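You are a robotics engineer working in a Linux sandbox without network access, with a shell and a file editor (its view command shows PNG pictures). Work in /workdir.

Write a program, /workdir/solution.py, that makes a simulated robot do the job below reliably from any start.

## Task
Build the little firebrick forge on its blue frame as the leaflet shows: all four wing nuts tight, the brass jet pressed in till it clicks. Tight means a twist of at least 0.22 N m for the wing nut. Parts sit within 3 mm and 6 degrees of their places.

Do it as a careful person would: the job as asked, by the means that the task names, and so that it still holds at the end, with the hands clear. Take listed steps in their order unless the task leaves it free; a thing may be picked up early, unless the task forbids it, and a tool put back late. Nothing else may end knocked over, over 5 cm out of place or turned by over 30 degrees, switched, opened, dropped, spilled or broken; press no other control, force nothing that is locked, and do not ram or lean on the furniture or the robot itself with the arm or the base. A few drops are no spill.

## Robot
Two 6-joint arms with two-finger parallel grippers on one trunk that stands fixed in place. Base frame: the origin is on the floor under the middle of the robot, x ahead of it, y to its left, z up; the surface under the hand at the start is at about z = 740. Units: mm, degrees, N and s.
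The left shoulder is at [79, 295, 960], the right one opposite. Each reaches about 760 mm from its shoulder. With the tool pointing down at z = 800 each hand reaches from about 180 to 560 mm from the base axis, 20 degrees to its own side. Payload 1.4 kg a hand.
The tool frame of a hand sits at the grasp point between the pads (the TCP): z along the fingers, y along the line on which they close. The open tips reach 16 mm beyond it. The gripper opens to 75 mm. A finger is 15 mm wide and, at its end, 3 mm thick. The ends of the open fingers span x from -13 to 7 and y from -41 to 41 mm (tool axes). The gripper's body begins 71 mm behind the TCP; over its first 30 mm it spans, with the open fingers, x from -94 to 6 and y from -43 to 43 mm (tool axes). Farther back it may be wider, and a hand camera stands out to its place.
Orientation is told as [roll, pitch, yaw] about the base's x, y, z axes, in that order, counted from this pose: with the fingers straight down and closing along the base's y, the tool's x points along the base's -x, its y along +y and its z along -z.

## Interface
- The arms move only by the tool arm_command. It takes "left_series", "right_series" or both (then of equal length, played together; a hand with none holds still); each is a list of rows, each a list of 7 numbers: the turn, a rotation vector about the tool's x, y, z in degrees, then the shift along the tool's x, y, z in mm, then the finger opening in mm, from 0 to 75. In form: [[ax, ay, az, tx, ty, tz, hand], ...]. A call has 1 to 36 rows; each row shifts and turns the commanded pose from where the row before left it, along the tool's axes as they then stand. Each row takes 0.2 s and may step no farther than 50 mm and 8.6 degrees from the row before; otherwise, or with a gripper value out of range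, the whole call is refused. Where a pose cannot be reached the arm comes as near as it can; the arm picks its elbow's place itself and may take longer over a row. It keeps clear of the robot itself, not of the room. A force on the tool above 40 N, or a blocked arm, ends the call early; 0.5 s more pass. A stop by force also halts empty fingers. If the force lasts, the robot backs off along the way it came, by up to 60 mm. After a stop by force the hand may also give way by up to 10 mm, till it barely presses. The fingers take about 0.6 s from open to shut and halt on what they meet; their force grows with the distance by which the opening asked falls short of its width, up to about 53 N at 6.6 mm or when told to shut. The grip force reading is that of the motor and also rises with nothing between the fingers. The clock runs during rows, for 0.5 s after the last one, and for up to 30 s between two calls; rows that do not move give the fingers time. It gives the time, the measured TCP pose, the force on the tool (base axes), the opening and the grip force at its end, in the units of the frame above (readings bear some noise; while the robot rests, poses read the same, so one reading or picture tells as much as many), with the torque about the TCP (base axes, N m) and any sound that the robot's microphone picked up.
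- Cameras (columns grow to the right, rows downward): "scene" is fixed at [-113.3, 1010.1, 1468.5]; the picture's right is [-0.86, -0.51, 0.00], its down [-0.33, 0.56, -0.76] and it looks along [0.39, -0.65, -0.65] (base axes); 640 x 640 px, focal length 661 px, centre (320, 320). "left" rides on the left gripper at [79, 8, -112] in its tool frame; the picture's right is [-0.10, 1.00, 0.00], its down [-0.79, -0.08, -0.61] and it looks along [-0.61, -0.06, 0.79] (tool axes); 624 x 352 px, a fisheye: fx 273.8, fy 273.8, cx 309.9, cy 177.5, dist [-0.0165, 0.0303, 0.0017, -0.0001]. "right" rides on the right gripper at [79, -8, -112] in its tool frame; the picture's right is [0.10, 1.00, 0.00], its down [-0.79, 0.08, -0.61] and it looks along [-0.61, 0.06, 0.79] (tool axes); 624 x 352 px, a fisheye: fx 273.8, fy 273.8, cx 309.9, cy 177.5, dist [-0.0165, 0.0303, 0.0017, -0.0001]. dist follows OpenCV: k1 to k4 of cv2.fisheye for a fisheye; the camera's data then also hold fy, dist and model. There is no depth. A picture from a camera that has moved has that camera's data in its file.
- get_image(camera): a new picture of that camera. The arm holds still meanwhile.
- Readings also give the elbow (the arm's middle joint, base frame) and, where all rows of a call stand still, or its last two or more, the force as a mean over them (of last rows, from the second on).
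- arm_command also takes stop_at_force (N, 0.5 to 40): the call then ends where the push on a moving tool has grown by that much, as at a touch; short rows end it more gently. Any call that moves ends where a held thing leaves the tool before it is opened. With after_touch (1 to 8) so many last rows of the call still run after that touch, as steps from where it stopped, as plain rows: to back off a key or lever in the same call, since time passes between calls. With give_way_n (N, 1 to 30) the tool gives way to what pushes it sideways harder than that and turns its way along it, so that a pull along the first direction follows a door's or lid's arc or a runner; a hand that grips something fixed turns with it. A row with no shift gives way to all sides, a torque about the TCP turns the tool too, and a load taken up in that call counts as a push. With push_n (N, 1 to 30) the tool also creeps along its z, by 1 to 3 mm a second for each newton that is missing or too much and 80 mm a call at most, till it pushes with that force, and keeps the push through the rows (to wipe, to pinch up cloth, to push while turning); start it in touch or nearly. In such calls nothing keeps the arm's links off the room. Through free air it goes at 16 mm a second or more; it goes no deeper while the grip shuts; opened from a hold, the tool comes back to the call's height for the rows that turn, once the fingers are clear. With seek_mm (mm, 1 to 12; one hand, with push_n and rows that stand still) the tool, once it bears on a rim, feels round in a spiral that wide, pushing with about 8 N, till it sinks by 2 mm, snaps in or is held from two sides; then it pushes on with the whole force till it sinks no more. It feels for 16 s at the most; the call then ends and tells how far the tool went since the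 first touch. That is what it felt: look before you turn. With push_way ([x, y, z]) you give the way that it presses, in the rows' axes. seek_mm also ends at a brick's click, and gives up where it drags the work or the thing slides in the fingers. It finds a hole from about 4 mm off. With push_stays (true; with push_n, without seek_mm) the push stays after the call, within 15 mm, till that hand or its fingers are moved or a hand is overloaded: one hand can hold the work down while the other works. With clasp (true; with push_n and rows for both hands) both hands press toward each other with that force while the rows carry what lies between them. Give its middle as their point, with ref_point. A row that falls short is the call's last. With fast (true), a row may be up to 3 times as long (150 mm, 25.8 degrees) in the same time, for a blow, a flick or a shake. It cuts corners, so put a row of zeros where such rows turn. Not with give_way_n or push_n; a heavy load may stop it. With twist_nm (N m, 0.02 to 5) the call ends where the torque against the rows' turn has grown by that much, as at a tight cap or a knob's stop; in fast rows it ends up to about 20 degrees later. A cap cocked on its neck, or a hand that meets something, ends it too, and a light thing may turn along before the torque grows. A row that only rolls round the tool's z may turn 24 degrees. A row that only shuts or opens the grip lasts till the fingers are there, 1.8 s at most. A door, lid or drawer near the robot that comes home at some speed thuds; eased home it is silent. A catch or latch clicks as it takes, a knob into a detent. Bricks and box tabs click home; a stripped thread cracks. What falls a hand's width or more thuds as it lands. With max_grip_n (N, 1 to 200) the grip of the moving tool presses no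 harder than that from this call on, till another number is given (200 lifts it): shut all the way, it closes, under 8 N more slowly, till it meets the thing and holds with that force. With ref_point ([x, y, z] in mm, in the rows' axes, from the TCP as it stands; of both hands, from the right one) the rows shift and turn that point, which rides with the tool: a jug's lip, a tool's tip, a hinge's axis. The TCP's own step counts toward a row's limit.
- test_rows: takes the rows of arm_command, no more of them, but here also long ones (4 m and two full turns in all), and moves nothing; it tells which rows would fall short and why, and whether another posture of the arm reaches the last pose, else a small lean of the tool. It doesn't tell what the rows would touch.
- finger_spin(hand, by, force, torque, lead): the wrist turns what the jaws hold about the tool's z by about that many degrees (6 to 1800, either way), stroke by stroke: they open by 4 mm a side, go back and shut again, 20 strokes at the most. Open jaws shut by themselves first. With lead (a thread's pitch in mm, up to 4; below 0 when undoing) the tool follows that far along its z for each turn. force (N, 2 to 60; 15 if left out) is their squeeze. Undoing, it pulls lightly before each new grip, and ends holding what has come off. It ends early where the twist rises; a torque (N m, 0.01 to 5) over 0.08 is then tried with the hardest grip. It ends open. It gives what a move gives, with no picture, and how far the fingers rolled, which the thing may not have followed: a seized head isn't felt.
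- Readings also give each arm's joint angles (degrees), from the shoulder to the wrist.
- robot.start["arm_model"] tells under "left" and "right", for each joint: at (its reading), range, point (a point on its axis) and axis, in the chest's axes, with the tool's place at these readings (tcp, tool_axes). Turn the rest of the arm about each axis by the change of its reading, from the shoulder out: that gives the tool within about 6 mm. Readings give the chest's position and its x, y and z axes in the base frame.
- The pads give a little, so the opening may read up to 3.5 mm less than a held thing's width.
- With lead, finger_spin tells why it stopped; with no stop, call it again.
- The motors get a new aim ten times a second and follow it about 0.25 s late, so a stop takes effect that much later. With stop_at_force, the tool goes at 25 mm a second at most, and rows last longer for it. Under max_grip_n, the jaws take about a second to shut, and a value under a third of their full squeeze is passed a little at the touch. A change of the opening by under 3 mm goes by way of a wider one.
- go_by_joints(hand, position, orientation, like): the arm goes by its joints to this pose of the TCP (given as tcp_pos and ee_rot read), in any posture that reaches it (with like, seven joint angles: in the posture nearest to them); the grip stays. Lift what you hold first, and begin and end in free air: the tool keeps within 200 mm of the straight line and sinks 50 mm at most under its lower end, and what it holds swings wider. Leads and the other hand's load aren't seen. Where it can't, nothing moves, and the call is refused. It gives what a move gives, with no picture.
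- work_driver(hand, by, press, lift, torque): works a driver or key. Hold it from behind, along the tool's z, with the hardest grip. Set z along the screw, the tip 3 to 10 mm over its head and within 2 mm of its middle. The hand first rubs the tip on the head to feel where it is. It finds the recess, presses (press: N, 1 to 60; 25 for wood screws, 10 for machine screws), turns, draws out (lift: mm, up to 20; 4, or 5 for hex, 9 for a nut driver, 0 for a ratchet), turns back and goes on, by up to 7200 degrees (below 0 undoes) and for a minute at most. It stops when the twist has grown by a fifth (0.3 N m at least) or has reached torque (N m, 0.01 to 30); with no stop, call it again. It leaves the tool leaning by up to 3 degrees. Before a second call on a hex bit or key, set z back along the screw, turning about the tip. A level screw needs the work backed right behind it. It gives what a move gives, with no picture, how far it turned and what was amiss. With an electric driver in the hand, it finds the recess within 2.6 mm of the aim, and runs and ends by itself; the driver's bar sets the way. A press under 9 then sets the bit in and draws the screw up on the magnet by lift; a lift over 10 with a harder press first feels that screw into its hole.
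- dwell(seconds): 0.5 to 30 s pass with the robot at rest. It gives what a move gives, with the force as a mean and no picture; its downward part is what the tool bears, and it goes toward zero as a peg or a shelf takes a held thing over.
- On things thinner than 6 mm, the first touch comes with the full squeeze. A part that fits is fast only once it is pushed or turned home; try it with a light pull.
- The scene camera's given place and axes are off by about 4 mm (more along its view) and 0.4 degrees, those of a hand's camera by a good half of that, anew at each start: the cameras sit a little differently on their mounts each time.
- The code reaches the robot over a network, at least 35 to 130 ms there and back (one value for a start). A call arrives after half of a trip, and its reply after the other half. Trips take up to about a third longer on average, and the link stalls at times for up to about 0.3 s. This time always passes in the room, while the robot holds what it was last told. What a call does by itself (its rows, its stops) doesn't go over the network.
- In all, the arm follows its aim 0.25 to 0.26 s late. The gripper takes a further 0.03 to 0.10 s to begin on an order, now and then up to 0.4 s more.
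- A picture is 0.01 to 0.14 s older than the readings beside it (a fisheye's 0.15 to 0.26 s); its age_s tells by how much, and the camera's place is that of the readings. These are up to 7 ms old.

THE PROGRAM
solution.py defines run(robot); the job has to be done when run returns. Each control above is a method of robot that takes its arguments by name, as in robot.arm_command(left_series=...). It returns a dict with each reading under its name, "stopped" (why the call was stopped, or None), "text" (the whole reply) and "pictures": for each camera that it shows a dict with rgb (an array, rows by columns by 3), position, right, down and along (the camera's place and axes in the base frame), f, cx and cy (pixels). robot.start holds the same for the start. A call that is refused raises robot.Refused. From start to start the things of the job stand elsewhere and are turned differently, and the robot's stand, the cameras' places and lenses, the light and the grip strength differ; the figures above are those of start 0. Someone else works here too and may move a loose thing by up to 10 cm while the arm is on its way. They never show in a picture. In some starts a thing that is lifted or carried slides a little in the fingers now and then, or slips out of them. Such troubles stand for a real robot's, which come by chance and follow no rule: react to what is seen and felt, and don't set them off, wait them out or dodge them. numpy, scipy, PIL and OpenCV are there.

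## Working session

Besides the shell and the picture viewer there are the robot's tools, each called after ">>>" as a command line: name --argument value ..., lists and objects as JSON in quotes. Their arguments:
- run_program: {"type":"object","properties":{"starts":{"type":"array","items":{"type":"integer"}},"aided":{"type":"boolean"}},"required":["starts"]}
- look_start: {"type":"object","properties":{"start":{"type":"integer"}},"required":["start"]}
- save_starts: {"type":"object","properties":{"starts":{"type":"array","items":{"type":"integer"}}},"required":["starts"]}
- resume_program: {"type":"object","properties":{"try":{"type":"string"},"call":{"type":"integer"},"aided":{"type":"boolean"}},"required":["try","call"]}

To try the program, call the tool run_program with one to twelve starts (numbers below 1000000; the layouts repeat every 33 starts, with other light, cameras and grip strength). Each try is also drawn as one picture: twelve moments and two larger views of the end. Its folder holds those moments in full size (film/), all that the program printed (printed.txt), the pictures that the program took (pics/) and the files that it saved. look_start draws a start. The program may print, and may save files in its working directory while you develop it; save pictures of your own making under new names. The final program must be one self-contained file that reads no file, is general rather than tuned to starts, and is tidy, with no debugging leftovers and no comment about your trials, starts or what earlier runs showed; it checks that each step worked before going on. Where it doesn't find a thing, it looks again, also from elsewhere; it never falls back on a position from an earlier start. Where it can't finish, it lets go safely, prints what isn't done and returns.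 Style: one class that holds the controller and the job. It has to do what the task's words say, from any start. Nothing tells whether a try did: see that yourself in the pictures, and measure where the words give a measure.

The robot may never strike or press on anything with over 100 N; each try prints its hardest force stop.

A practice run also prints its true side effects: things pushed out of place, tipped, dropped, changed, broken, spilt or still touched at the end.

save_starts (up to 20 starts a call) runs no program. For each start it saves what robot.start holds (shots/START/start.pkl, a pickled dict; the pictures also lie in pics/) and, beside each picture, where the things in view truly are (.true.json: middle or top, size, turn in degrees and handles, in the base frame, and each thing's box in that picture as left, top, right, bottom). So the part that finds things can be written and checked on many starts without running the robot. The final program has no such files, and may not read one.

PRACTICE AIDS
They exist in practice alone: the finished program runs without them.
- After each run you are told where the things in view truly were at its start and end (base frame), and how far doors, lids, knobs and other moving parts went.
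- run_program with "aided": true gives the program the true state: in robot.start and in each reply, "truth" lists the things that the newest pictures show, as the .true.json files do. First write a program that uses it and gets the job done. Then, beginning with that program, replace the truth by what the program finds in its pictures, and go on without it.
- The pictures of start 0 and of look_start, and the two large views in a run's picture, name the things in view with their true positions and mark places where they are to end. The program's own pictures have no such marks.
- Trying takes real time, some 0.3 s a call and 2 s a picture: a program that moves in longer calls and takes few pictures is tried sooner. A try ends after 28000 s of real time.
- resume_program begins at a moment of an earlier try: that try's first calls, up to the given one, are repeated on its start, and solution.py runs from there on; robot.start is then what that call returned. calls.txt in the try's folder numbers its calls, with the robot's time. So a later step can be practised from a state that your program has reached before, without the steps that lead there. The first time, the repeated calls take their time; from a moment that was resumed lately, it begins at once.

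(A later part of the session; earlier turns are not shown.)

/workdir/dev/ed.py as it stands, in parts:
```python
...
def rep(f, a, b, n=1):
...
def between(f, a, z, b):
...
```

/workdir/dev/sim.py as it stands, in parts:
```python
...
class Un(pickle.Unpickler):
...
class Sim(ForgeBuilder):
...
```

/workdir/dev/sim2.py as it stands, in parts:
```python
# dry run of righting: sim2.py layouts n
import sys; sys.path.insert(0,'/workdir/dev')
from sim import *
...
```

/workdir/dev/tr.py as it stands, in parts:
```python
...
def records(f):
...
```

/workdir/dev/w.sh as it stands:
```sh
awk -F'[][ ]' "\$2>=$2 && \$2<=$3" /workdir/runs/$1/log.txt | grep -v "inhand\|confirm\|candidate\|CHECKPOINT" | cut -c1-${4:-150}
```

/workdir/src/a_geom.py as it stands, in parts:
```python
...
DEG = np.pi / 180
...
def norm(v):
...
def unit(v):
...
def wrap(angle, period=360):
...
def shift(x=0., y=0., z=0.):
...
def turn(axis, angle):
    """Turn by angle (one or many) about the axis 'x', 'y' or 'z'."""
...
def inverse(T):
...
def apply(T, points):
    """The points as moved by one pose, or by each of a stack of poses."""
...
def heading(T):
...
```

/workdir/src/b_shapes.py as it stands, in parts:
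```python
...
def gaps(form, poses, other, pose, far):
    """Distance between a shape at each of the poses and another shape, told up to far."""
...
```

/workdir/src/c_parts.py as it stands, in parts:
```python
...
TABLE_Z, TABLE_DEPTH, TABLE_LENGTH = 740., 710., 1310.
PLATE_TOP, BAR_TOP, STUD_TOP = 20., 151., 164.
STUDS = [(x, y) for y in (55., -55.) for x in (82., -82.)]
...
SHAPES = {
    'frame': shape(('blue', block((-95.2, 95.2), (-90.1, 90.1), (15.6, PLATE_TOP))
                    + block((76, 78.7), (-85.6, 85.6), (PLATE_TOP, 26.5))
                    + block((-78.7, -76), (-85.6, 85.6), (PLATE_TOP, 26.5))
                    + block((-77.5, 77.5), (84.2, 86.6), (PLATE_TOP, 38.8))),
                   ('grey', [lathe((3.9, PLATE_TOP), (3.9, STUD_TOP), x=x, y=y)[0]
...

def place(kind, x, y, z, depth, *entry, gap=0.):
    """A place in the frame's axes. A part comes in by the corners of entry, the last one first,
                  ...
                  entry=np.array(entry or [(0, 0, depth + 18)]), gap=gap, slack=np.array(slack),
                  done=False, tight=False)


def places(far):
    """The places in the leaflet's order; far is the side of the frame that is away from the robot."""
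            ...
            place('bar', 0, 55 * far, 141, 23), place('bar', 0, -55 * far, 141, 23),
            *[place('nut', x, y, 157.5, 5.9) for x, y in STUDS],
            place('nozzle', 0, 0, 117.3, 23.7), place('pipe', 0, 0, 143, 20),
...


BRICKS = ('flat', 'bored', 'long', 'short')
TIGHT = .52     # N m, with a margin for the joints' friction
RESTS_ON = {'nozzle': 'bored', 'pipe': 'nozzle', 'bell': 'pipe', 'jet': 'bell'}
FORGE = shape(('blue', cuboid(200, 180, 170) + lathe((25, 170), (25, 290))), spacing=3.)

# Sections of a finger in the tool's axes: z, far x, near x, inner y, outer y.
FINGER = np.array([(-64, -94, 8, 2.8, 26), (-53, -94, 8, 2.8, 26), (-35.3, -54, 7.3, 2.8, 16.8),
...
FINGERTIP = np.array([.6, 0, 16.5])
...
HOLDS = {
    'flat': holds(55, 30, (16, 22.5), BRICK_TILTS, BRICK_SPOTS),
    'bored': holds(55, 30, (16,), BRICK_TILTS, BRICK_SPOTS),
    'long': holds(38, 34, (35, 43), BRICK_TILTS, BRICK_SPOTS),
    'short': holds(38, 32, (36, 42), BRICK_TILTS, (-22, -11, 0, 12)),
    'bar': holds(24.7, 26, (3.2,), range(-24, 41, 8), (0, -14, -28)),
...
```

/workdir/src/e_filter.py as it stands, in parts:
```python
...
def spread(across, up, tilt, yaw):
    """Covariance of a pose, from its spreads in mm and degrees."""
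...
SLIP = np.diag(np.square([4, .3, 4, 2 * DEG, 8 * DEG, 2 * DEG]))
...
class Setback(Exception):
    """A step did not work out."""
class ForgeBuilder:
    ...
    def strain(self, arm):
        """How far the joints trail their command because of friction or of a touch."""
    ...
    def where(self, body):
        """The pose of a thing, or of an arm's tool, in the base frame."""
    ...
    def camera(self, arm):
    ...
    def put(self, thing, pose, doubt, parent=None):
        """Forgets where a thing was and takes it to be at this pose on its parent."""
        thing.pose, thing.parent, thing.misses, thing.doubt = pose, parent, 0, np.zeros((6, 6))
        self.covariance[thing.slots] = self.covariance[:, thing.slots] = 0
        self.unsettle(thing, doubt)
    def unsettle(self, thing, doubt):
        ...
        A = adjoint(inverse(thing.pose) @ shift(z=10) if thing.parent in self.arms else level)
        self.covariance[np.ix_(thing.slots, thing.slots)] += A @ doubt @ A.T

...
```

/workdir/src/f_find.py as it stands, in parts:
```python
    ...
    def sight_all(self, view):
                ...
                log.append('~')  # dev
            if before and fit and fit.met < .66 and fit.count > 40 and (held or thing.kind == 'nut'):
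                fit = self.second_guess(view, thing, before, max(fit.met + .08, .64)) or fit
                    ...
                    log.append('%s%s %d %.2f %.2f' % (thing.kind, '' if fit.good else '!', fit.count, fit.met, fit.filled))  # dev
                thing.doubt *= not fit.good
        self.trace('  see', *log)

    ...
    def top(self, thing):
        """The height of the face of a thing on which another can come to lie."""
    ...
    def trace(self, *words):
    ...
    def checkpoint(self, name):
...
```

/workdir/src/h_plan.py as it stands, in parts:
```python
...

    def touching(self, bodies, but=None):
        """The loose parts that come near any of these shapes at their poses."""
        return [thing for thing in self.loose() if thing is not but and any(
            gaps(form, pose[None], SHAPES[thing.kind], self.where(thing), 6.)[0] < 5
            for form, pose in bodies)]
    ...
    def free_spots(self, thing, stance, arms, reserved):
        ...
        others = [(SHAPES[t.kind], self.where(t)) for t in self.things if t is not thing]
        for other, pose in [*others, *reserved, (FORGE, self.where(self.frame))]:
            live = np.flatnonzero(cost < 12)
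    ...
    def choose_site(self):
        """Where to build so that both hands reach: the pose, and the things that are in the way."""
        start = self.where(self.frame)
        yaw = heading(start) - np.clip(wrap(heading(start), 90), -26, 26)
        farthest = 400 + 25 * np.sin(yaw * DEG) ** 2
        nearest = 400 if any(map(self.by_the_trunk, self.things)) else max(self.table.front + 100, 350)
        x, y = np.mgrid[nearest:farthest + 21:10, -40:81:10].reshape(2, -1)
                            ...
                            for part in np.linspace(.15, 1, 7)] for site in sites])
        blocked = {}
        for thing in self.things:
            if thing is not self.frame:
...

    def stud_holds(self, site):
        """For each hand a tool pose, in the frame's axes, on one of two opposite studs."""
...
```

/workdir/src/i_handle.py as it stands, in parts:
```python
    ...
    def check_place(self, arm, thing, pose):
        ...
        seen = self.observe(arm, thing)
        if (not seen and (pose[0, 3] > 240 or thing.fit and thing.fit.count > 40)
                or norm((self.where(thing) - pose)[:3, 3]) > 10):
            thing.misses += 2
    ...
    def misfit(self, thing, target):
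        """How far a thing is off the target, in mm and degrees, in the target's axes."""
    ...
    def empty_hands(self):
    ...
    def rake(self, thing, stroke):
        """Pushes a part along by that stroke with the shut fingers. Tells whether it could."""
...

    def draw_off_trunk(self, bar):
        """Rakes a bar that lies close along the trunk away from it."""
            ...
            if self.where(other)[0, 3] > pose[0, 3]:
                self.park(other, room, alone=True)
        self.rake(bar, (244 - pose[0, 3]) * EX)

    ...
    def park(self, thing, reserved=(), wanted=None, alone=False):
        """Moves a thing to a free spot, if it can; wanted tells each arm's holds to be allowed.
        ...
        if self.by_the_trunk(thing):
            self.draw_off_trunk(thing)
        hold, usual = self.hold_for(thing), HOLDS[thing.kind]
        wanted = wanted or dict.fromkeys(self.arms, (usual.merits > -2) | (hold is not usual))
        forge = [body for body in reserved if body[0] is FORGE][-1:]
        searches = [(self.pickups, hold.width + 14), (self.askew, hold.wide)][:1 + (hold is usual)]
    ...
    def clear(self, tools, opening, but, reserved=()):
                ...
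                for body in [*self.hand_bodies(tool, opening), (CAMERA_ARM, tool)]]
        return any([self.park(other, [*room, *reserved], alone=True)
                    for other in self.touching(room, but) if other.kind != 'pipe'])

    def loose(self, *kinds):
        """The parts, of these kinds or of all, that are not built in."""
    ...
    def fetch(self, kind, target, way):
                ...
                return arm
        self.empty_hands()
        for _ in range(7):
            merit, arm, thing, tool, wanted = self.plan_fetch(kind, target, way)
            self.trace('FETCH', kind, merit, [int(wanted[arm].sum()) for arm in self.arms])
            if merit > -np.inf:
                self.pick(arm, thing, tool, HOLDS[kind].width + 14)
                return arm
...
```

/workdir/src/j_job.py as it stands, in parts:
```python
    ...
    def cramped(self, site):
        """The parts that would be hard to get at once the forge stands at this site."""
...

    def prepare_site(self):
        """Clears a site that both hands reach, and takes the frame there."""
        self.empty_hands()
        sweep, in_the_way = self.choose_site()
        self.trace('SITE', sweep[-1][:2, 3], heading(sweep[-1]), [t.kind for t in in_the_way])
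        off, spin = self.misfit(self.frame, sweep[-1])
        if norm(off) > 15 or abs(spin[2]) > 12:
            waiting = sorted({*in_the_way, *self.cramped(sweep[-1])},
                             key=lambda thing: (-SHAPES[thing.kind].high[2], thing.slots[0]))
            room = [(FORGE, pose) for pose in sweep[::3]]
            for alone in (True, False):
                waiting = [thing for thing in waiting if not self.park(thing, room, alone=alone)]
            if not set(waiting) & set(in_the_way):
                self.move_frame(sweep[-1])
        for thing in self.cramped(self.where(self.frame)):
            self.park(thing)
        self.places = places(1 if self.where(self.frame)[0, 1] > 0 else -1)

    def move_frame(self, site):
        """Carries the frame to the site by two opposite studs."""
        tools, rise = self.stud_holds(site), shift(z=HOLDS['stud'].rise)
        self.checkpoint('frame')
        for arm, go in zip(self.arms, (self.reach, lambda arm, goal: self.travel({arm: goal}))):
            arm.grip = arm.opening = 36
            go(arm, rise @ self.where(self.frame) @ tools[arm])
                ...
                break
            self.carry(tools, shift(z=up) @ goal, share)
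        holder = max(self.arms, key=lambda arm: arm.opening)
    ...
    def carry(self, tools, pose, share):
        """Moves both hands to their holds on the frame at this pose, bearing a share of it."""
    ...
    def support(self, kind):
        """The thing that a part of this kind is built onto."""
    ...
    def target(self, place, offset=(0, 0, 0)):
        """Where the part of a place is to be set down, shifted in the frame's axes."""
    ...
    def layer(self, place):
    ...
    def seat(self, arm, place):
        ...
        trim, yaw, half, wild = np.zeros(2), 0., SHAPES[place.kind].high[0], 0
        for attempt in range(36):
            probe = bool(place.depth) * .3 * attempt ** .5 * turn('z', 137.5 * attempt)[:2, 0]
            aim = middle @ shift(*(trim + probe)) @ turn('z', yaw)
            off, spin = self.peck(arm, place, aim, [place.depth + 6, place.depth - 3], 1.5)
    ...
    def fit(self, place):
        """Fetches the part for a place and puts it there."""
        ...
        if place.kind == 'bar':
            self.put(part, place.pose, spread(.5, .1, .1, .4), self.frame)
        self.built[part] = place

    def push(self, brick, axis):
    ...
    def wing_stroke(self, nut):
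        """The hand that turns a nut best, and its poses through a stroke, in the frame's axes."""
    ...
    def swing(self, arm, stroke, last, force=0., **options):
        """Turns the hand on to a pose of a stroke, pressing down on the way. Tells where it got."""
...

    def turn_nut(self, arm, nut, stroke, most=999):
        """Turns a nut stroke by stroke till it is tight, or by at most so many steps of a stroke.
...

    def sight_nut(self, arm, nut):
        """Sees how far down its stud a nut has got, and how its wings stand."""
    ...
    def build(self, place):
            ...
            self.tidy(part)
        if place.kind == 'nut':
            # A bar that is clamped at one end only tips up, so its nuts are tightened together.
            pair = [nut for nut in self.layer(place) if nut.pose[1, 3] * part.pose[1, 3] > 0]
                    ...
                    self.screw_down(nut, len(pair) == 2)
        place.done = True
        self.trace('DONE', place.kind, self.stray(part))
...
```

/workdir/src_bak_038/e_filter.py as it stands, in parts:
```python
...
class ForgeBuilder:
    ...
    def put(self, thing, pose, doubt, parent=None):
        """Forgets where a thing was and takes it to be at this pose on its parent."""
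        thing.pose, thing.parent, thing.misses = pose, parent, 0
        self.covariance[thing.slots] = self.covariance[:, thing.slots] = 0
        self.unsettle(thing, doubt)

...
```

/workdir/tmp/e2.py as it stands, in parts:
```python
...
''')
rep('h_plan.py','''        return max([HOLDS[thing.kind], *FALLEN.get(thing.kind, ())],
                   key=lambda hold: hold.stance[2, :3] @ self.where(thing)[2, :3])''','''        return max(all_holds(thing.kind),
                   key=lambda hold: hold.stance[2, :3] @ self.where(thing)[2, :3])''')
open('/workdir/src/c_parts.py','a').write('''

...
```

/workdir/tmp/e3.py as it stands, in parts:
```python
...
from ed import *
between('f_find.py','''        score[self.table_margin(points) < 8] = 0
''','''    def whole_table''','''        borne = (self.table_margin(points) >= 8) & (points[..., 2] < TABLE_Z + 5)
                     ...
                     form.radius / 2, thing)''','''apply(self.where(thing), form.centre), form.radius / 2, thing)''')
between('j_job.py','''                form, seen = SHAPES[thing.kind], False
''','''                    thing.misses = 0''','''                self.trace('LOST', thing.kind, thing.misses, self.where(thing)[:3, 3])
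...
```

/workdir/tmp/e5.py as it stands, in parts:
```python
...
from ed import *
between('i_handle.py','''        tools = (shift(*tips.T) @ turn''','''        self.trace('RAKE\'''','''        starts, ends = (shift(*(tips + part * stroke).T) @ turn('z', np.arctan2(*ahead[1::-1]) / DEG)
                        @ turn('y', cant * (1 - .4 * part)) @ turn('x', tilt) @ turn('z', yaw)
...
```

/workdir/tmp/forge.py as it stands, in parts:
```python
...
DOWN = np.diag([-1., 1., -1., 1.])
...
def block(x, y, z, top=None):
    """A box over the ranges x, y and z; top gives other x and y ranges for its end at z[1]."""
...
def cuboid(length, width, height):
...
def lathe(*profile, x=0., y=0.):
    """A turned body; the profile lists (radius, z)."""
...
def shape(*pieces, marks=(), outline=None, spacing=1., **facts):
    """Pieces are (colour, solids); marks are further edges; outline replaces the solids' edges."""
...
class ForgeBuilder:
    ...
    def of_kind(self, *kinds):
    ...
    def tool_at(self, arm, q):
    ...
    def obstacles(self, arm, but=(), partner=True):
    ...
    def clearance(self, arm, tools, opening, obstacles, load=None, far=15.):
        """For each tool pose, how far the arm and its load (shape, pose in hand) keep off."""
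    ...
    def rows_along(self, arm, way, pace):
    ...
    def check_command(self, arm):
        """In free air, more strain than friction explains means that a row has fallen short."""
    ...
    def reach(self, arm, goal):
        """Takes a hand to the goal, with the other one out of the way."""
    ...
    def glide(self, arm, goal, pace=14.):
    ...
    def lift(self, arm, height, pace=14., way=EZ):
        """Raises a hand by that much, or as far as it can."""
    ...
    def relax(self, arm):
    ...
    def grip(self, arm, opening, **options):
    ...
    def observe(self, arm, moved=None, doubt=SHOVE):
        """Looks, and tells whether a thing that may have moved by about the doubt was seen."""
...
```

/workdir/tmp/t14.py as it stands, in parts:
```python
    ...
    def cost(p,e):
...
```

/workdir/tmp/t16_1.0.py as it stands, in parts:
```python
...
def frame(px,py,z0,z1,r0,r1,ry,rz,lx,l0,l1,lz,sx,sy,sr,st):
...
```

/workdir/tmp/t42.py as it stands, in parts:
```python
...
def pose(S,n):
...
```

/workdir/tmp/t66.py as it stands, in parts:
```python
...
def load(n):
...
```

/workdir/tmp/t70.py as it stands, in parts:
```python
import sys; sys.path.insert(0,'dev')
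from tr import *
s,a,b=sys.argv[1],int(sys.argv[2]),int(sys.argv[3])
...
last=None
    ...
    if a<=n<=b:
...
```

```bash
cd /workdir; cat > tmp/e1.py <<'E'
import sys; sys.path.insert(0,'/workdir/dev')
from ed import *
# ---- nuts
between('j_job.py','    def turn_nut(self','    def sight_nut(self','''    def turn_nut(self, arm, nut, stroke, steps, torque):
        """Turns a nut on its thread by so many steps of a stroke. Tells whether it took the torque.

        The closing fingers turn a free nut their way; any other is gripped just ahead of its wings.
        """
        end, free = len(stroke) - 1, False
        step = wrap(heading(stroke[1]) - heading(stroke[0]), 180)
        for _ in range(34):
            high, twist = nut.pose[2, 3] > BAR_TOP + 5.5 and step < 0, 0.
            first = round(wrap(heading(nut.pose) - heading(stroke[0]), 180) / step + 1.5) % 24
            first = at = 0 if free or first > end - 2 else first
            self.swing(arm, stroke, first, fast=True)
            self.check_command(arm)
            self.grip(arm, 0, max_grip_n=20)
            if arm.opening > 11:
                at = self.swing(arm, stroke, min(first + steps, end), 3 * high,
                                twist_nm=.2 if step < 0 else 2, max_grip_n=20 if free else 200)
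                twist = self.twist(arm)
                self.trace('  stroke', first, at, arm.opening, self.strain(arm), twist, apply(inverse(self.where(self.frame) @ stroke[at]) @ arm.tool, FINGERTIP) - FINGERTIP)
            while at < min(first + steps, end) and arm.opening > 11:
                at = self.swing(arm, stroke, at + 1, max_grip_n=200)
                twist = self.twist(arm)
                self.trace('  tighten', at, arm.opening, self.strain(arm), twist, self.reply[arm.hand + '_torque'][2])
                if not TIGHT / 2 < twist < torque:
                    break
            held = arm.opening > 11
            free = held and at == end and twist < TIGHT / 2
            steps -= (at - first) * (held and not high)
            if not free:
                self.relax(arm)
            self.grip(arm, HOLDS['wings'].width, max_grip_n=200)
            if high or not free or steps <= 0:
                self.sight_nut(arm, nut)
            if held and twist >= torque or steps <= 0:
                return held and twist >= torque
        raise Setback('the nut does not get tight')

    def screw_down(self, nut, steps, torque):
        """Runs a wing nut down its stud; one that seats with less than full torque is eased off."""
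        hold, (arm, stroke) = HOLDS['wings'], self.wing_stroke(nut)
        middle = len(stroke) // 2
        self.checkpoint('screw')
        arm.grip = arm.opening = hold.width
        self.reach(arm, shift(z=hold.rise) @ self.where(self.frame) @ stroke[middle])
        self.observe(arm)
        self.glide(arm, self.where(self.frame) @ stroke[middle])
        self.sight_nut(arm, nut)
        stuck = self.turn_nut(arm, nut, stroke, steps, torque)
        jammed = stuck and nut.pose[2, 3] > BAR_TOP + 3
        if jammed or stuck and torque < TIGHT:
            self.turn_nut(arm, nut, stroke[::-1], 18, TIGHT)
        self.swing(arm, stroke, middle)
        self.lift(arm, hold.rise)
        if jammed:
            raise Setback('the nut jams on its way down')

''')
between('j_job.py',"        if place.kind == 'nut':\n            # A bar","        place.done = True","""        while place.turns:
            which, steps, torque = place.turns[0]
            self.screw_down(self.layer(place)[which], steps, torque)
            place.turns = place.turns[1:]
""")
rep('c_parts.py',"def place(kind, x, y, z, depth, *entry, gap=0.):","def place(kind, x, y, z, depth, *entry, gap=0., turns=()):")
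rep('c_parts.py',"done=False, tight=False)","turns=turns, done=False)")
rep('c_parts.py',"*[place('nut', x, y, 157.5, 5.9) for x, y in STUDS],","*[place('nut', x, y, 157.5, 5.9, turns=NUT_TURNS[x < 0]) for x, y in STUDS],")
rep('c_parts.py',"TIGHT = .52     # N m, with a margin for the joints' friction\n","""SNUG, TIGHT = .32, .5     # N m, with a margin for the joints' friction
# A bar that is clamped at one end only tips up, so its first nut is just started, and the two are
# tightened together. Each turn: which nut, counted from the last, the most steps, and the torque.
NUT_TURNS = [[(-1, 72, SNUG)], [(-1, 999, SNUG), (-2, 999, TIGHT), (-1, 999, TIGHT)]]
""")
# ---- second guesses only in free view; freedom of built parts
rep('f_find.py',"""            if before and fit and fit.met < .66 and fit.count > 40 and (held or thing.kind == 'nut'):""",
"""            swung = thing.doubt[0, 0] >= SLIP[0, 0] / 4 if held else before and thing.kind == 'nut'
            if swung and fit and fit.met < .66 and fit.count > 40:""")
rep('f_find.py',"""                thing.doubt *= not fit.good
""","""            thing.doubt *= not (held or fit and fit.good)
""")
rep('e_filter.py',"""        thing.pose, thing.parent, thing.misses, thing.doubt = pose, parent, 0, np.zeros((6, 6))
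""","""        thing.pose, thing.parent, thing.misses = pose, parent, 0
        thing.doubt, thing.freedom = np.zeros((6, 6)), np.ones(6)
""")
rep('e_filter.py',"""        self.covariance[np.ix_(thing.slots, thing.slots)] += A @ doubt @ A.T""","""        A = np.diag(thing.freedom) @ A
        self.covariance[np.ix_(thing.slots, thing.slots)] += A @ doubt @ A.T""")
rep('j_job.py',"""            self.put(part, place.pose, spread(.5, .1, .1, .4), self.frame)
""","""            self.put(part, place.pose, spread(.5, .1, .1, .4), self.frame)
            self.support('nozzle').freedom = np.array([1, .1, 1, 1, 1, .1])
""")
# ---- probes reach farther along the line of sight
rep('j_job.py',"""        for attempt in range(36):
            probe = bool(place.depth) * .3 * attempt ** .5 * turn('z', 137.5 * attempt)[:2, 0]
""","""        sight = unit((inverse(self.target(place)) @ self.camera(arm)[0])[:2, 3])
        for attempt in range(36):
            probe = bool(place.depth) * .3 * attempt ** .5 * turn('z', 137.5 * attempt)[:2, 0]
            probe += (probe @ sight) * sight * (half < 30)
""")
# ---- the site
between('j_job.py','    def prepare_site(self','    def move_frame(self','''    def prepare_site(self):
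        """Clears a site that both hands reach, and takes the frame there."""
        self.empty_hands()
        sweep = self.choose_site()
        room = [(FORGE, pose) for pose in sweep]
        self.trace('SITE', sweep[-1][:2, 3], heading(sweep[-1]), [t.kind for t in self.touching(room, margin=9)])
        for thing in self.loose():
            if thing.kind != 'pipe' and self.top(thing) > TABLE_Z + SHAPES[thing.kind].high[2] + 5:
                self.park(thing, room[::3])
        off, spin = self.misfit(self.frame, sweep[-1])
        if norm(off) > 15 or abs(spin[2]) > 12:
            waiting = sorted({*self.touching(room, margin=9), *self.cramped(sweep[-1])},
                             key=lambda thing: (-SHAPES[thing.kind].high[2], thing.slots[0]))
            for alone in (True, False):
                waiting = [thing for thing in waiting if not self.park(thing, room[::3], alone=alone)]
            if not self.touching(room):
                self.move_frame(sweep[-1])
            elif self.whim < 5:
                raise Setback('the site is not clear')
        for thing in self.cramped(self.where(self.frame)):
            self.park(thing)
        self.places = places(1 if self.where(self.frame)[0, 1] > 0 else -1)

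''')
rep('j_job.py',"""            self.carry(tools, shift(z=up) @ goal, share)""","""            self.carry(tools, shift(7, 0, up) @ goal, share)""")
rep('h_plan.py','''    def touching(self, bodies, but=None):''','''    def touching(self, bodies, but=None, margin=5.):''')
rep('h_plan.py',"self.where(thing), 6.)[0] < 5","self.where(thing), margin + 1.)[0] < margin")
rep('h_plan.py','"""Where to build so that both hands reach: the pose, and the things that are in the way."""','"""The frame\'s poses on its way to a site that both hands reach."""')
rep('h_plan.py',"""        farthest = 400 + 25 * np.sin(yaw * DEG) ** 2
        nearest = 400 if any(map(self.by_the_trunk, self.things)) else max(self.table.front + 100, 350)""",
"""        farthest = 395 + 25 * np.sin(yaw * DEG) ** 2
        nearest = max(self.table.front + 100, farthest - 42,
                      395 * any(map(self.by_the_trunk, self.things)))""")
between('h_plan.py',"        blocked = {}\n","    def stud_holds","""        cost += self.whim * self.dice.uniform(0, .3, len(cost))
        for thing in self.things:
            if thing is not self.frame:
                room = gaps(FORGE, sweeps.reshape(-1, 4, 4), SHAPES[thing.kind],
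                            self.where(thing), 40.).reshape(len(sites), -1)
                fixed = thing.kind in ('rest', 'pipe', 'leaflet')
                cost += (room.min(1) < 9) * (100 if fixed else 1) + fixed * (40 - room[:, -1]) / 20
        return sweeps[cost.argmin()]

""")
rep('i_handle.py',"def draw_off_trunk(self, bar):","def draw_off_trunk(self, bar, reserved):")
rep('i_handle.py',"self.park(other, room, alone=True)\n        self.rake(bar","self.park(other, [*room, *reserved], alone=True)\n        self.rake(bar")
rep('i_handle.py',"self.draw_off_trunk(thing)","self.draw_off_trunk(thing, reserved)")
# ---- the way of the part itself
rep('i_handle.py',"""        self.empty_hands()
        for _ in range(7):""","""        self.empty_hands()
        room = [(SHAPES[kind], pose) for pose in way @ target]
        for other in self.touching(room, margin=12):
            if other.kind not in (kind, 'pipe') and self.top(other) > target[2, 3]:
                self.park(other, room)
        for _ in range(7):""")
rep('i_handle.py',"""        if (not seen and (pose[0, 3] > 240 or thing.fit and thing.fit.count > 40)
                or norm((self.where(thing) - pose)[:3, 3]) > 10):""","""        in_view = pose[0, 3] > 240 or not self.whim and thing.fit and thing.fit.count > 40
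        if in_view and not seen or norm((self.where(thing) - pose)[:3, 3]) > 10:""")
E
python tmp/e1.py; grep -n "def course" -A8 src/*.py | cut -d- -f3-; grep -n "def heading" -A5 src/a_geom.py; grep -n "def wrap" -A4 src/a_geom.py; grep -n "def pierces" -A25 src/b_shapes.py | cut -d- -f2-
```

```text
src/a_geom.py:105:def course(*corners):
    """Shifts along a way that leads from nought through these corners."""
    corners = shift(*np.transpose([(0, 0, 0), *corners]))
    return np.vstack([corners[:1], *(line(A, B, 14.) for A, B in zip(corners, corners[1:]))])


# ---------------------------------------------------------------- the arms

DOWN = np.diag([-1., 1., -1., 1.])
90:def heading(T):
91-    return np.degrees(np.arctan2(T[1, 0] - T[0, 1], T[0, 0] + T[1, 1]))
92-
93-
94-def lean(T):
95-    return np.degrees(np.arccos(np.clip(T[2, 2], -1, 1)))
31:def wrap(angle, period=360):
32-    return (angle + period / 2) % period - period / 2
33-
34-
35-def shift(x=0., y=0., z=0.):
102:def pierces(solids, a, b, grow):
    """Whether each stretch from a to b runs through its solid, grown by that much."""
    rise = b[:, 2] - a[:, 2] + 1e-9
    cuts = np.sort([(solids[:, 1] - grow - a[:, 2]) / rise,
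                    (solids[:, 2] + grow - a[:, 2]) / rise], 0).clip(0, 1)
    ends = a + cuts[..., None] * (b - a)
    middle, half = section(solids, ends[..., 2])
    off, half = ends[..., :2] - middle, half + grow[:, None]
    over = np.concatenate([off - half, -off - half], -1)
    crossing = over[0] / (over[0] - over[1] + 1e-9)
    in_box = (~(over > 0).all(0).any(1) & (np.where(over[0] > 0, crossing, 0).max(1)
                                           < np.where(over[1] > 0, crossing, 1).min(1)))
    way, widening = off[1] - off[0], half[1, :, 0] - half[0, :, 0]
    square = (way ** 2).sum(1) - widening ** 2
    slope = (way * off[0]).sum(1) - widening * half[0, :, 0]
    part = np.where(square > 1e-9, -slope / np.maximum(square, 1e-9), square + 2 * slope < 0)
    part = part.clip(0, 1)
    in_cone = norm(off[0] + part[:, None] * way) < half[0, :, 0] + part * widening
    return (cuts[0] < cuts[1]) & np.where(solids[:, 0] > 0, in_cone, in_box)


def hidden(points, bodies):
    """Which points lie behind any of the bodies (shape, pose, growth), seen from the origin."""
    out = np.zeros(len(points), bool)
    counts = [len(form.solids) for form, _, _ in bodies]
    poses = np.repeat([T for _, T, _ in bodies], counts, 0)
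```

```bash
cd /workdir; cat > tmp/e2.py <<'E'
import sys; sys.path.insert(0,'/workdir/dev')
from ed import *
rep('j_job.py',"""        end, free = len(stroke) - 1, False
        step = wrap(heading(stroke[1]) - heading(stroke[0]), 180)
""","""        end, free, start = len(stroke) - 1, False, heading(stroke[0] @ DOWN)
        step = wrap(heading(stroke[1] @ DOWN) - start)
""")
rep('j_job.py',"round(wrap(heading(nut.pose) - heading(stroke[0]), 180) / step + 1.5) % 24","round((heading(nut.pose) - start) / step + 1.5) % 24")
rep('c_parts.py',"""lathe((25, 170), (25, 290))), spacing=3.)
""","""lathe((25, 170), (25, 290))), spacing=3.)
SITE = shape(('blue', cuboid(200, 180, 170) + block((-78, 78), (-122, -90), (27, 100))), spacing=3.)
""")
rep('j_job.py',"room = [(FORGE, pose) for pose in sweep]","room = [(SITE, pose) for pose in sweep]")
rep('h_plan.py',"room = gaps(FORGE, sweeps","room = gaps(SITE, sweeps")
rep('h_plan.py',"(FORGE, self.where(self.frame))]:","(SITE, self.where(self.frame))]:")
rep('i_handle.py',"forge = [body for body in reserved if body[0] is FORGE][-1:]","forge = [(FORGE, pose) for form, pose in reserved if form is SITE][-1:]")
E
python tmp/e2.py; sh dev/w.sh 049_start139 326 372 150 | grep -v "settle\|excess\|then" | sed 's/  */ /g'; echo;  sh dev/w.sh 049_start163 22 42 170 | sed 's/  */ /g'; python tmp/t70.py 049_start139 330 400 flat | awk 'NF>6' | grep -o "^[0-9]* \|flat([-0-9]*,[-0-9]*,[0-9][0-9][0-9];[^)]*)" | tr '\n' ' ' | cut -c1-900
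```

```text
[327 451] grip 54.50
[329 452] see frame 229 0.86 0.83 flat 152 0.88 0.80
[329 452] BRING [474.9 29.4 848.5] [-32.9 61.1 35.2 75.8 -16.1 -54.5]
[331 458] see flat 152 0.85 0.93
[335 464] see frame 36 0.74 0.35 flat 152 0.88 0.91
[335 464] peck -3 [-0. -0.] -> [ 1.6 -1. 0.1] [ 0.2 -0.3 0. ] [ 0.2 0.6 -0.1 0.2 0.1 -0.2] ray [ 0.6 -0.1 -0.8]
[337 466] see frame 37 0.78 0.41 flat 152 0.88 0.92
[337 466] peck -3 [-1. 0.6] -> [ 0.7 -1.3 0.6] [ 0.2 -0.1 -0.2] [ 0.2 0.5 0.1 -0.2 -0. -0.1] ray [ 0.6 -0.1 -0.8]
[339 469] see frame 37 0.79 0.39 flat 152 0.88 0.93
[339 469] peck -3 [-1.4 1.4] -> [ 0.3 -1.4 0.4] [ 0.1 -0.1 -0.1] [ 0.2 0.6 -0.1 -0.1 0.1 -0.1] ray [ 0.6 -0.1 -0.8]
[341 472] see frame 38 0.77 0.41 flat 152 0.88 0.94
[341 472] peck -3 [-1.5 2.3] -> [-0.1 -0.7 0.3] [ 0.2 -0.2 0.2] [ 0.1 1.2 -1.4 0.7 0.1 -0.2] ray [ 0.6 -0.1 -0.8]
[343 476] released 70.50
[344 476] see ~ frame! 46 0.55 0.49 ~ ~ long! 128 0.56 0.58 ~ ~ ~ nozzle! 245 0.18 0.43 bell! 38 0.17 0.32 ~ nut! 98 0.40 0.19 ~ flat 184 0.86 0.93
[344 476] PUT flat [-2.2 -2.5 -5. ] [-0.6 1.2 -0. ] 0.86
[344 476] SETBACK part 7, flat the flat did not stay in its place
[347 478] see ~ frame! 67 0.27 0.09 ~ flat! 177 0.54 0.95 ~ long! 73 0.17 0.11 ~ long! 159 0.11 0.30 ~ flat! 44 0.56 0.89 ~ flat! 87 0.59 0.93 ~ bar
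[350 480] see frame 210 0.63 0.68 ~ ~ rest! 281 0.60 0.43 ~ ~ ~
[350 480] LOST rest 2 [ 302. -266.9 740. ]
[353 487] see frame 238 0.81 0.65 rest 261 0.71 0.55
[353 487] LOST nut 2 [665.6 -68.8 739.9]
[356 492] see frame 255 0.74 0.59 ~ nut 106 0.80 0.74
[356 492] FETCH flat 23.35 [87, 67]
[356 492] PICK flat left [478.7 54.2 878.3] tilt 18 [-11.5 -0. 17.8] [-27.9 51.6 53.7 68.3 -16.4 -59.1]
[359 500] see frame 91 0.77 0.67 ~ flat! 241 0.85 0.92
[359 500] SETBACK part 7, flat the flat is not where it was
[362 502] see frame 91 0.75 0.60 ~ flat! 237 0.86 0.92
[365 504] see frame 206 0.67 0.67 flat 151 0.75 0.61
[365 504] FETCH flat 24.82 [87, 67]
[365 504] PICK flat left [479.3 54.2 878.4] tilt 18 [-11.5 0. 17.8] [-27.8 51.6 53.8 68.2 -16.3 -58.9]
[367 506] see frame 92 0.76 0.64 ~ bell! 50 0.40 0.52 ~ flat! 238 0.85 0.92
[367 506] SETBACK part 7, flat the flat is not where it was
[370 508] see frame 93 0.76 0.66 ~ bell! 50 0.45 0.52 flat 243 0.78 0.90

[23 58] excess [-2.8 2.2 0.7 -6.1 -5.4 0.9]
[24 59] then [-2.8 2.2 0.7 -6.1 -5.5 0.8]
[25 59] see ~ frame 287 0.62 0.78 ~ ~ ~ long 265 0.86 0.79
[32 66] settle 6 [ -7.6 -56.6 -11.7] -4.59
[40 74] settle 6 [-14.4 -63.6 -41.3] -4.91
[40 74] SETBACK setting the frame up the hand does not get down to the long
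330  flat(1,12,143;0) 331  flat(1,12,142;0) 332  flat(-1,14,141;0) 333  flat(1,55,134;-1) 334  flat(1,54,125;0) 336  flat(0,54,125;-1) 338  flat(0,54,125;0) 340  flat(-1,54,125;0) 382  flat(-1,53,125;0) 383  flat(-2,50,152;0 T1) 385  flat(-3,13,141;0) 387  flat(-1,50,132;-1 T1) 388  flat(-1,53,132;0 T1) 389  flat(0,54,125;-1) 
```

```bash
cd /workdir; python dev/ov.py 049_start163 1 1 25; cp tmp/m.png tmp/m1.png; python dev/ov.py 049_start139 1 3 344 347 359; python - <<'E'
import cv2,numpy as np
a=cv2.imread('/workdir/tmp/m1.png'); b=cv2.imread('/workdir/tmp/m.png')
cv2.imwrite('/workdir/tmp/m.png',np.vstack([np.hstack([a,b[:,:624]]),b[:,624:]]))
E
python - <<'E'
import sys; sys.path.insert(0,'/workdir/dev')
from tr import *
np.set_printoptions(precision=1,suppress=True)
for run,a,b in (('139',340,350),('163',18,26)):
  for r in records(f'/workdir/runs/049_start{run}/moves.pkl'):
    if a<=r[0]<=b: print(r[0],r[1],r[2],r[3],r[7],r[10][:3,3],r[5])
E
sed -n 21,25p runs/049_start163/calls.txt
```

```text
340 left [-32.7  59.2  38.1  74.2 -16.2 -54.4] [ 0.1  0.6 -1.7  0.7  0.2 -0.2] 54.5 [475.7   3.9 882.3] [4.5, -3.0, 1.4]
342 left [-32.8  59.4  37.8  74.3 -16.2 -54.4] [ 0.2  0.5 -1.4  0.6  0.2 -0.2] 70.5 [474.4   2.3 882.3] [0.5, -0.2, -0.1]
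343 left [-32.9  64.1  23.5  84.3 -16.2 -54.4] [-0.1 -0.5  1.5 -0.7  0.1  0.1] 70.5 [474.6   3.1 903.1] [3.7, -2.0, 1.4]
346 left [-32.9  62.3  26.3  82.1 -16.2 -54.4] [-0.1  1.8 -2.8  2.1 -0.   0. ] 70.5 [478.7   2.1 907.9] [-4.9, 2.5, -2.4]
349 right [ -9.6   0.7 102.8  77.4  -1.6  -2.8] [-0.  -0.1  0.   0.  -0.1 -0. ] 53.5 [ 281.5 -345.4  988.6] [0.3, 0.1, 0.0]
19 left [15.8 11.5 90.4 74.4 -0.4 72. ] [-0.3 -0.  -0.1 -0.2  0.   0.5] 75.0 [384.7 348.  989.3] [-3.1, 0.4, -1.4]
19 right [  6.5  10.   91.8  74.1   0.3 -76.8] [-0.2  0.6 -0.5 -0.1  0.2 -0.5] 75.0 [ 376.5 -219.4  990.9] [-1.4, 0.3, 0.6]
22 right [-10.8   0.6 103.1  76.8  -0.7  -1.8] [-0.4 -0.6  0.2  0.4 -0.4  0.4] 75.0 [ 283.6 -343.6  988.2] [1.5, 1.5, 1.6]
23 left [-32.5  46.1  70.6  50.4  15.9  34.2] [-2.8  2.2  0.7 -6.1 -5.4  0.9] 52.9 [464.9  74.8 846.9] [0.9, 7.5, 8.7]
26 left [-32.5  46.7  71.7  50.2  16.6  34.7] [-0.9  1.4  0.1 -0.8 -1.7  0.7] 52.1 [465.9  74.  837.6] [-3.1, 4.1, 2.5]
21 21.7 s get_image
22 54.3 s arm_command
23 58.4 s arm_command
24 59.2 s go_by_joints
25 59.3 s get_image
```

View /workdir/tmp/m.png

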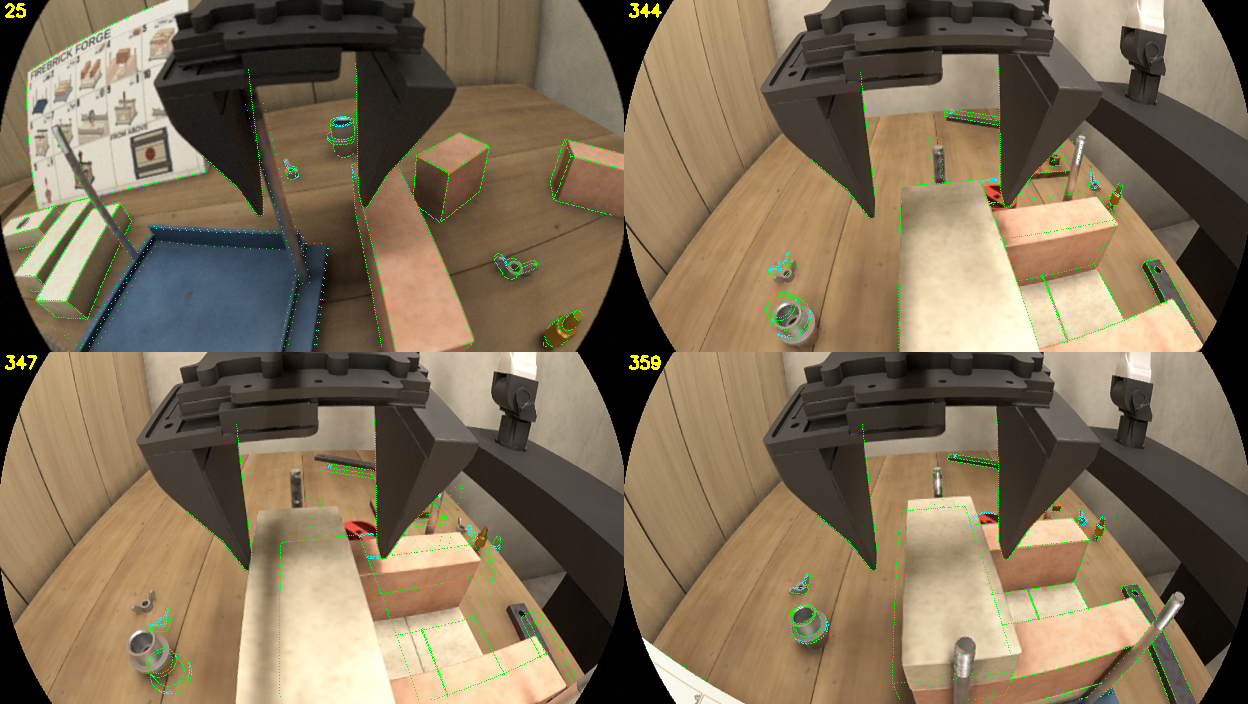

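```bash
cd /workdir; cat > tmp/t71.py <<'E'
import sys; sys.path.insert(0,'/workdir/dev')
from sim import *
np.set_printoptions(precision=1,suppress=True,linewidth=170)
b=Sim(31); b.__dict__.update(Un(open('/workdir/runs/049_start163/ck_21.pkl','rb')).load())
for t in b.things: t.freedom=np.ones(6)
r=b.route
def route(arm,goal,partner=True):
    w=r(arm,goal,partner); print(arm.hand); 
    for q in w: print(q,b.tool_at(arm,q)[:3,3])
    if arm.hand=='left':
        rows=np.array(b.rows_along(arm,w,45)); T=b.tool_at(arm,rows)
        print(len(rows)); print(np.c_[T[:,:3,3],b.clearance(arm,T,arm.opening,b.obstacles(arm),None,60.)][-12:])
        print(apply(b.frame.pose,np.c_[STUDS,[164]*4])); sys.exit()
    return w
b.route=route
long=min(b.of_kind('long'),key=lambda t:norm(t.pose[:2,3]-(460,24)))
b.park(long)
E
python tmp/t71.py; for f in runs/04[79]_*/log.txt; do echo -n "$(grep ' see' $f | awk '{n=gsub(/~/,"~"); if(n>=3) printf "%s ",$1}' | tr -d '[') | "; done; echo; grep -h "then" runs/04[79]_*/log.txt | python -c "
import sys,re,numpy as np
for l in sys.stdin:
    v=np.array([float(x) for x in re.findall(r'-?[\d.]+',l.split('then')[1])])
    if abs(v[0])>1 or abs(v[4])>1.5 or abs(v).max()>3.2: print(re.sub(' +',' ',l),end='')"
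```

```text
right
[  6.6  10.3  92.1  74.2   0.3 -76.7] [ 375.5 -219.7  993.2]
[-11.1   0.2 103.6  77.3  -1.1  -1.4] [ 280.1 -346.8  990. ]
left
[15.9 11.7 90.5 74.5 -0.4 71.9] [382.5 349.7 992.6]
[-34.3  40.6  53.5  63.4  10.1  34.2] [473.8  23.9 971.6]
[-34.5  51.2  66.7  46.5  10.2  34.3] [473.8  23.9 826.6]
20
[[479.6 152.8 985.9  60. ]
 [482.6 118.9 983.5  60. ]
 [482.6  83.6 980.7  57.9]
 [479.8  50.9 978.1  55.3]
 [476.7  30.6 976.4  60. ]
 [475.3  23.1 975.7  60. ]
 [476.5  22.3 967.   58.8]
 [479.2  20.5 942.9  45.6]
 [480.9  19.3 903.3  33.4]
 [479.6  20.2 863.5  17.8]
 [477.2  21.8 839.4  12.4]
 [476.1  22.6 830.7  11.9]]
[[476.5  90.8 904. ]
 [510.5 251.2 904. ]
 [368.9 113.6 904. ]
 [402.9 274.  904.1]]
 | 1069  | 775  | 314  |  |  | 344 347 350 751 788 817 918  | 826 870 912  |  |  |  | 41 58  | 678 1262 1335  | 756  | 25  | 98 1050  | 280 283  | 31 912  | 
[24 59] then [-2.8 2.2 0.7 -6.1 -5.5 0.8]
[42 100] then [-2.9 1.4 0.4 -3.5 -3.7 -0.9]
```

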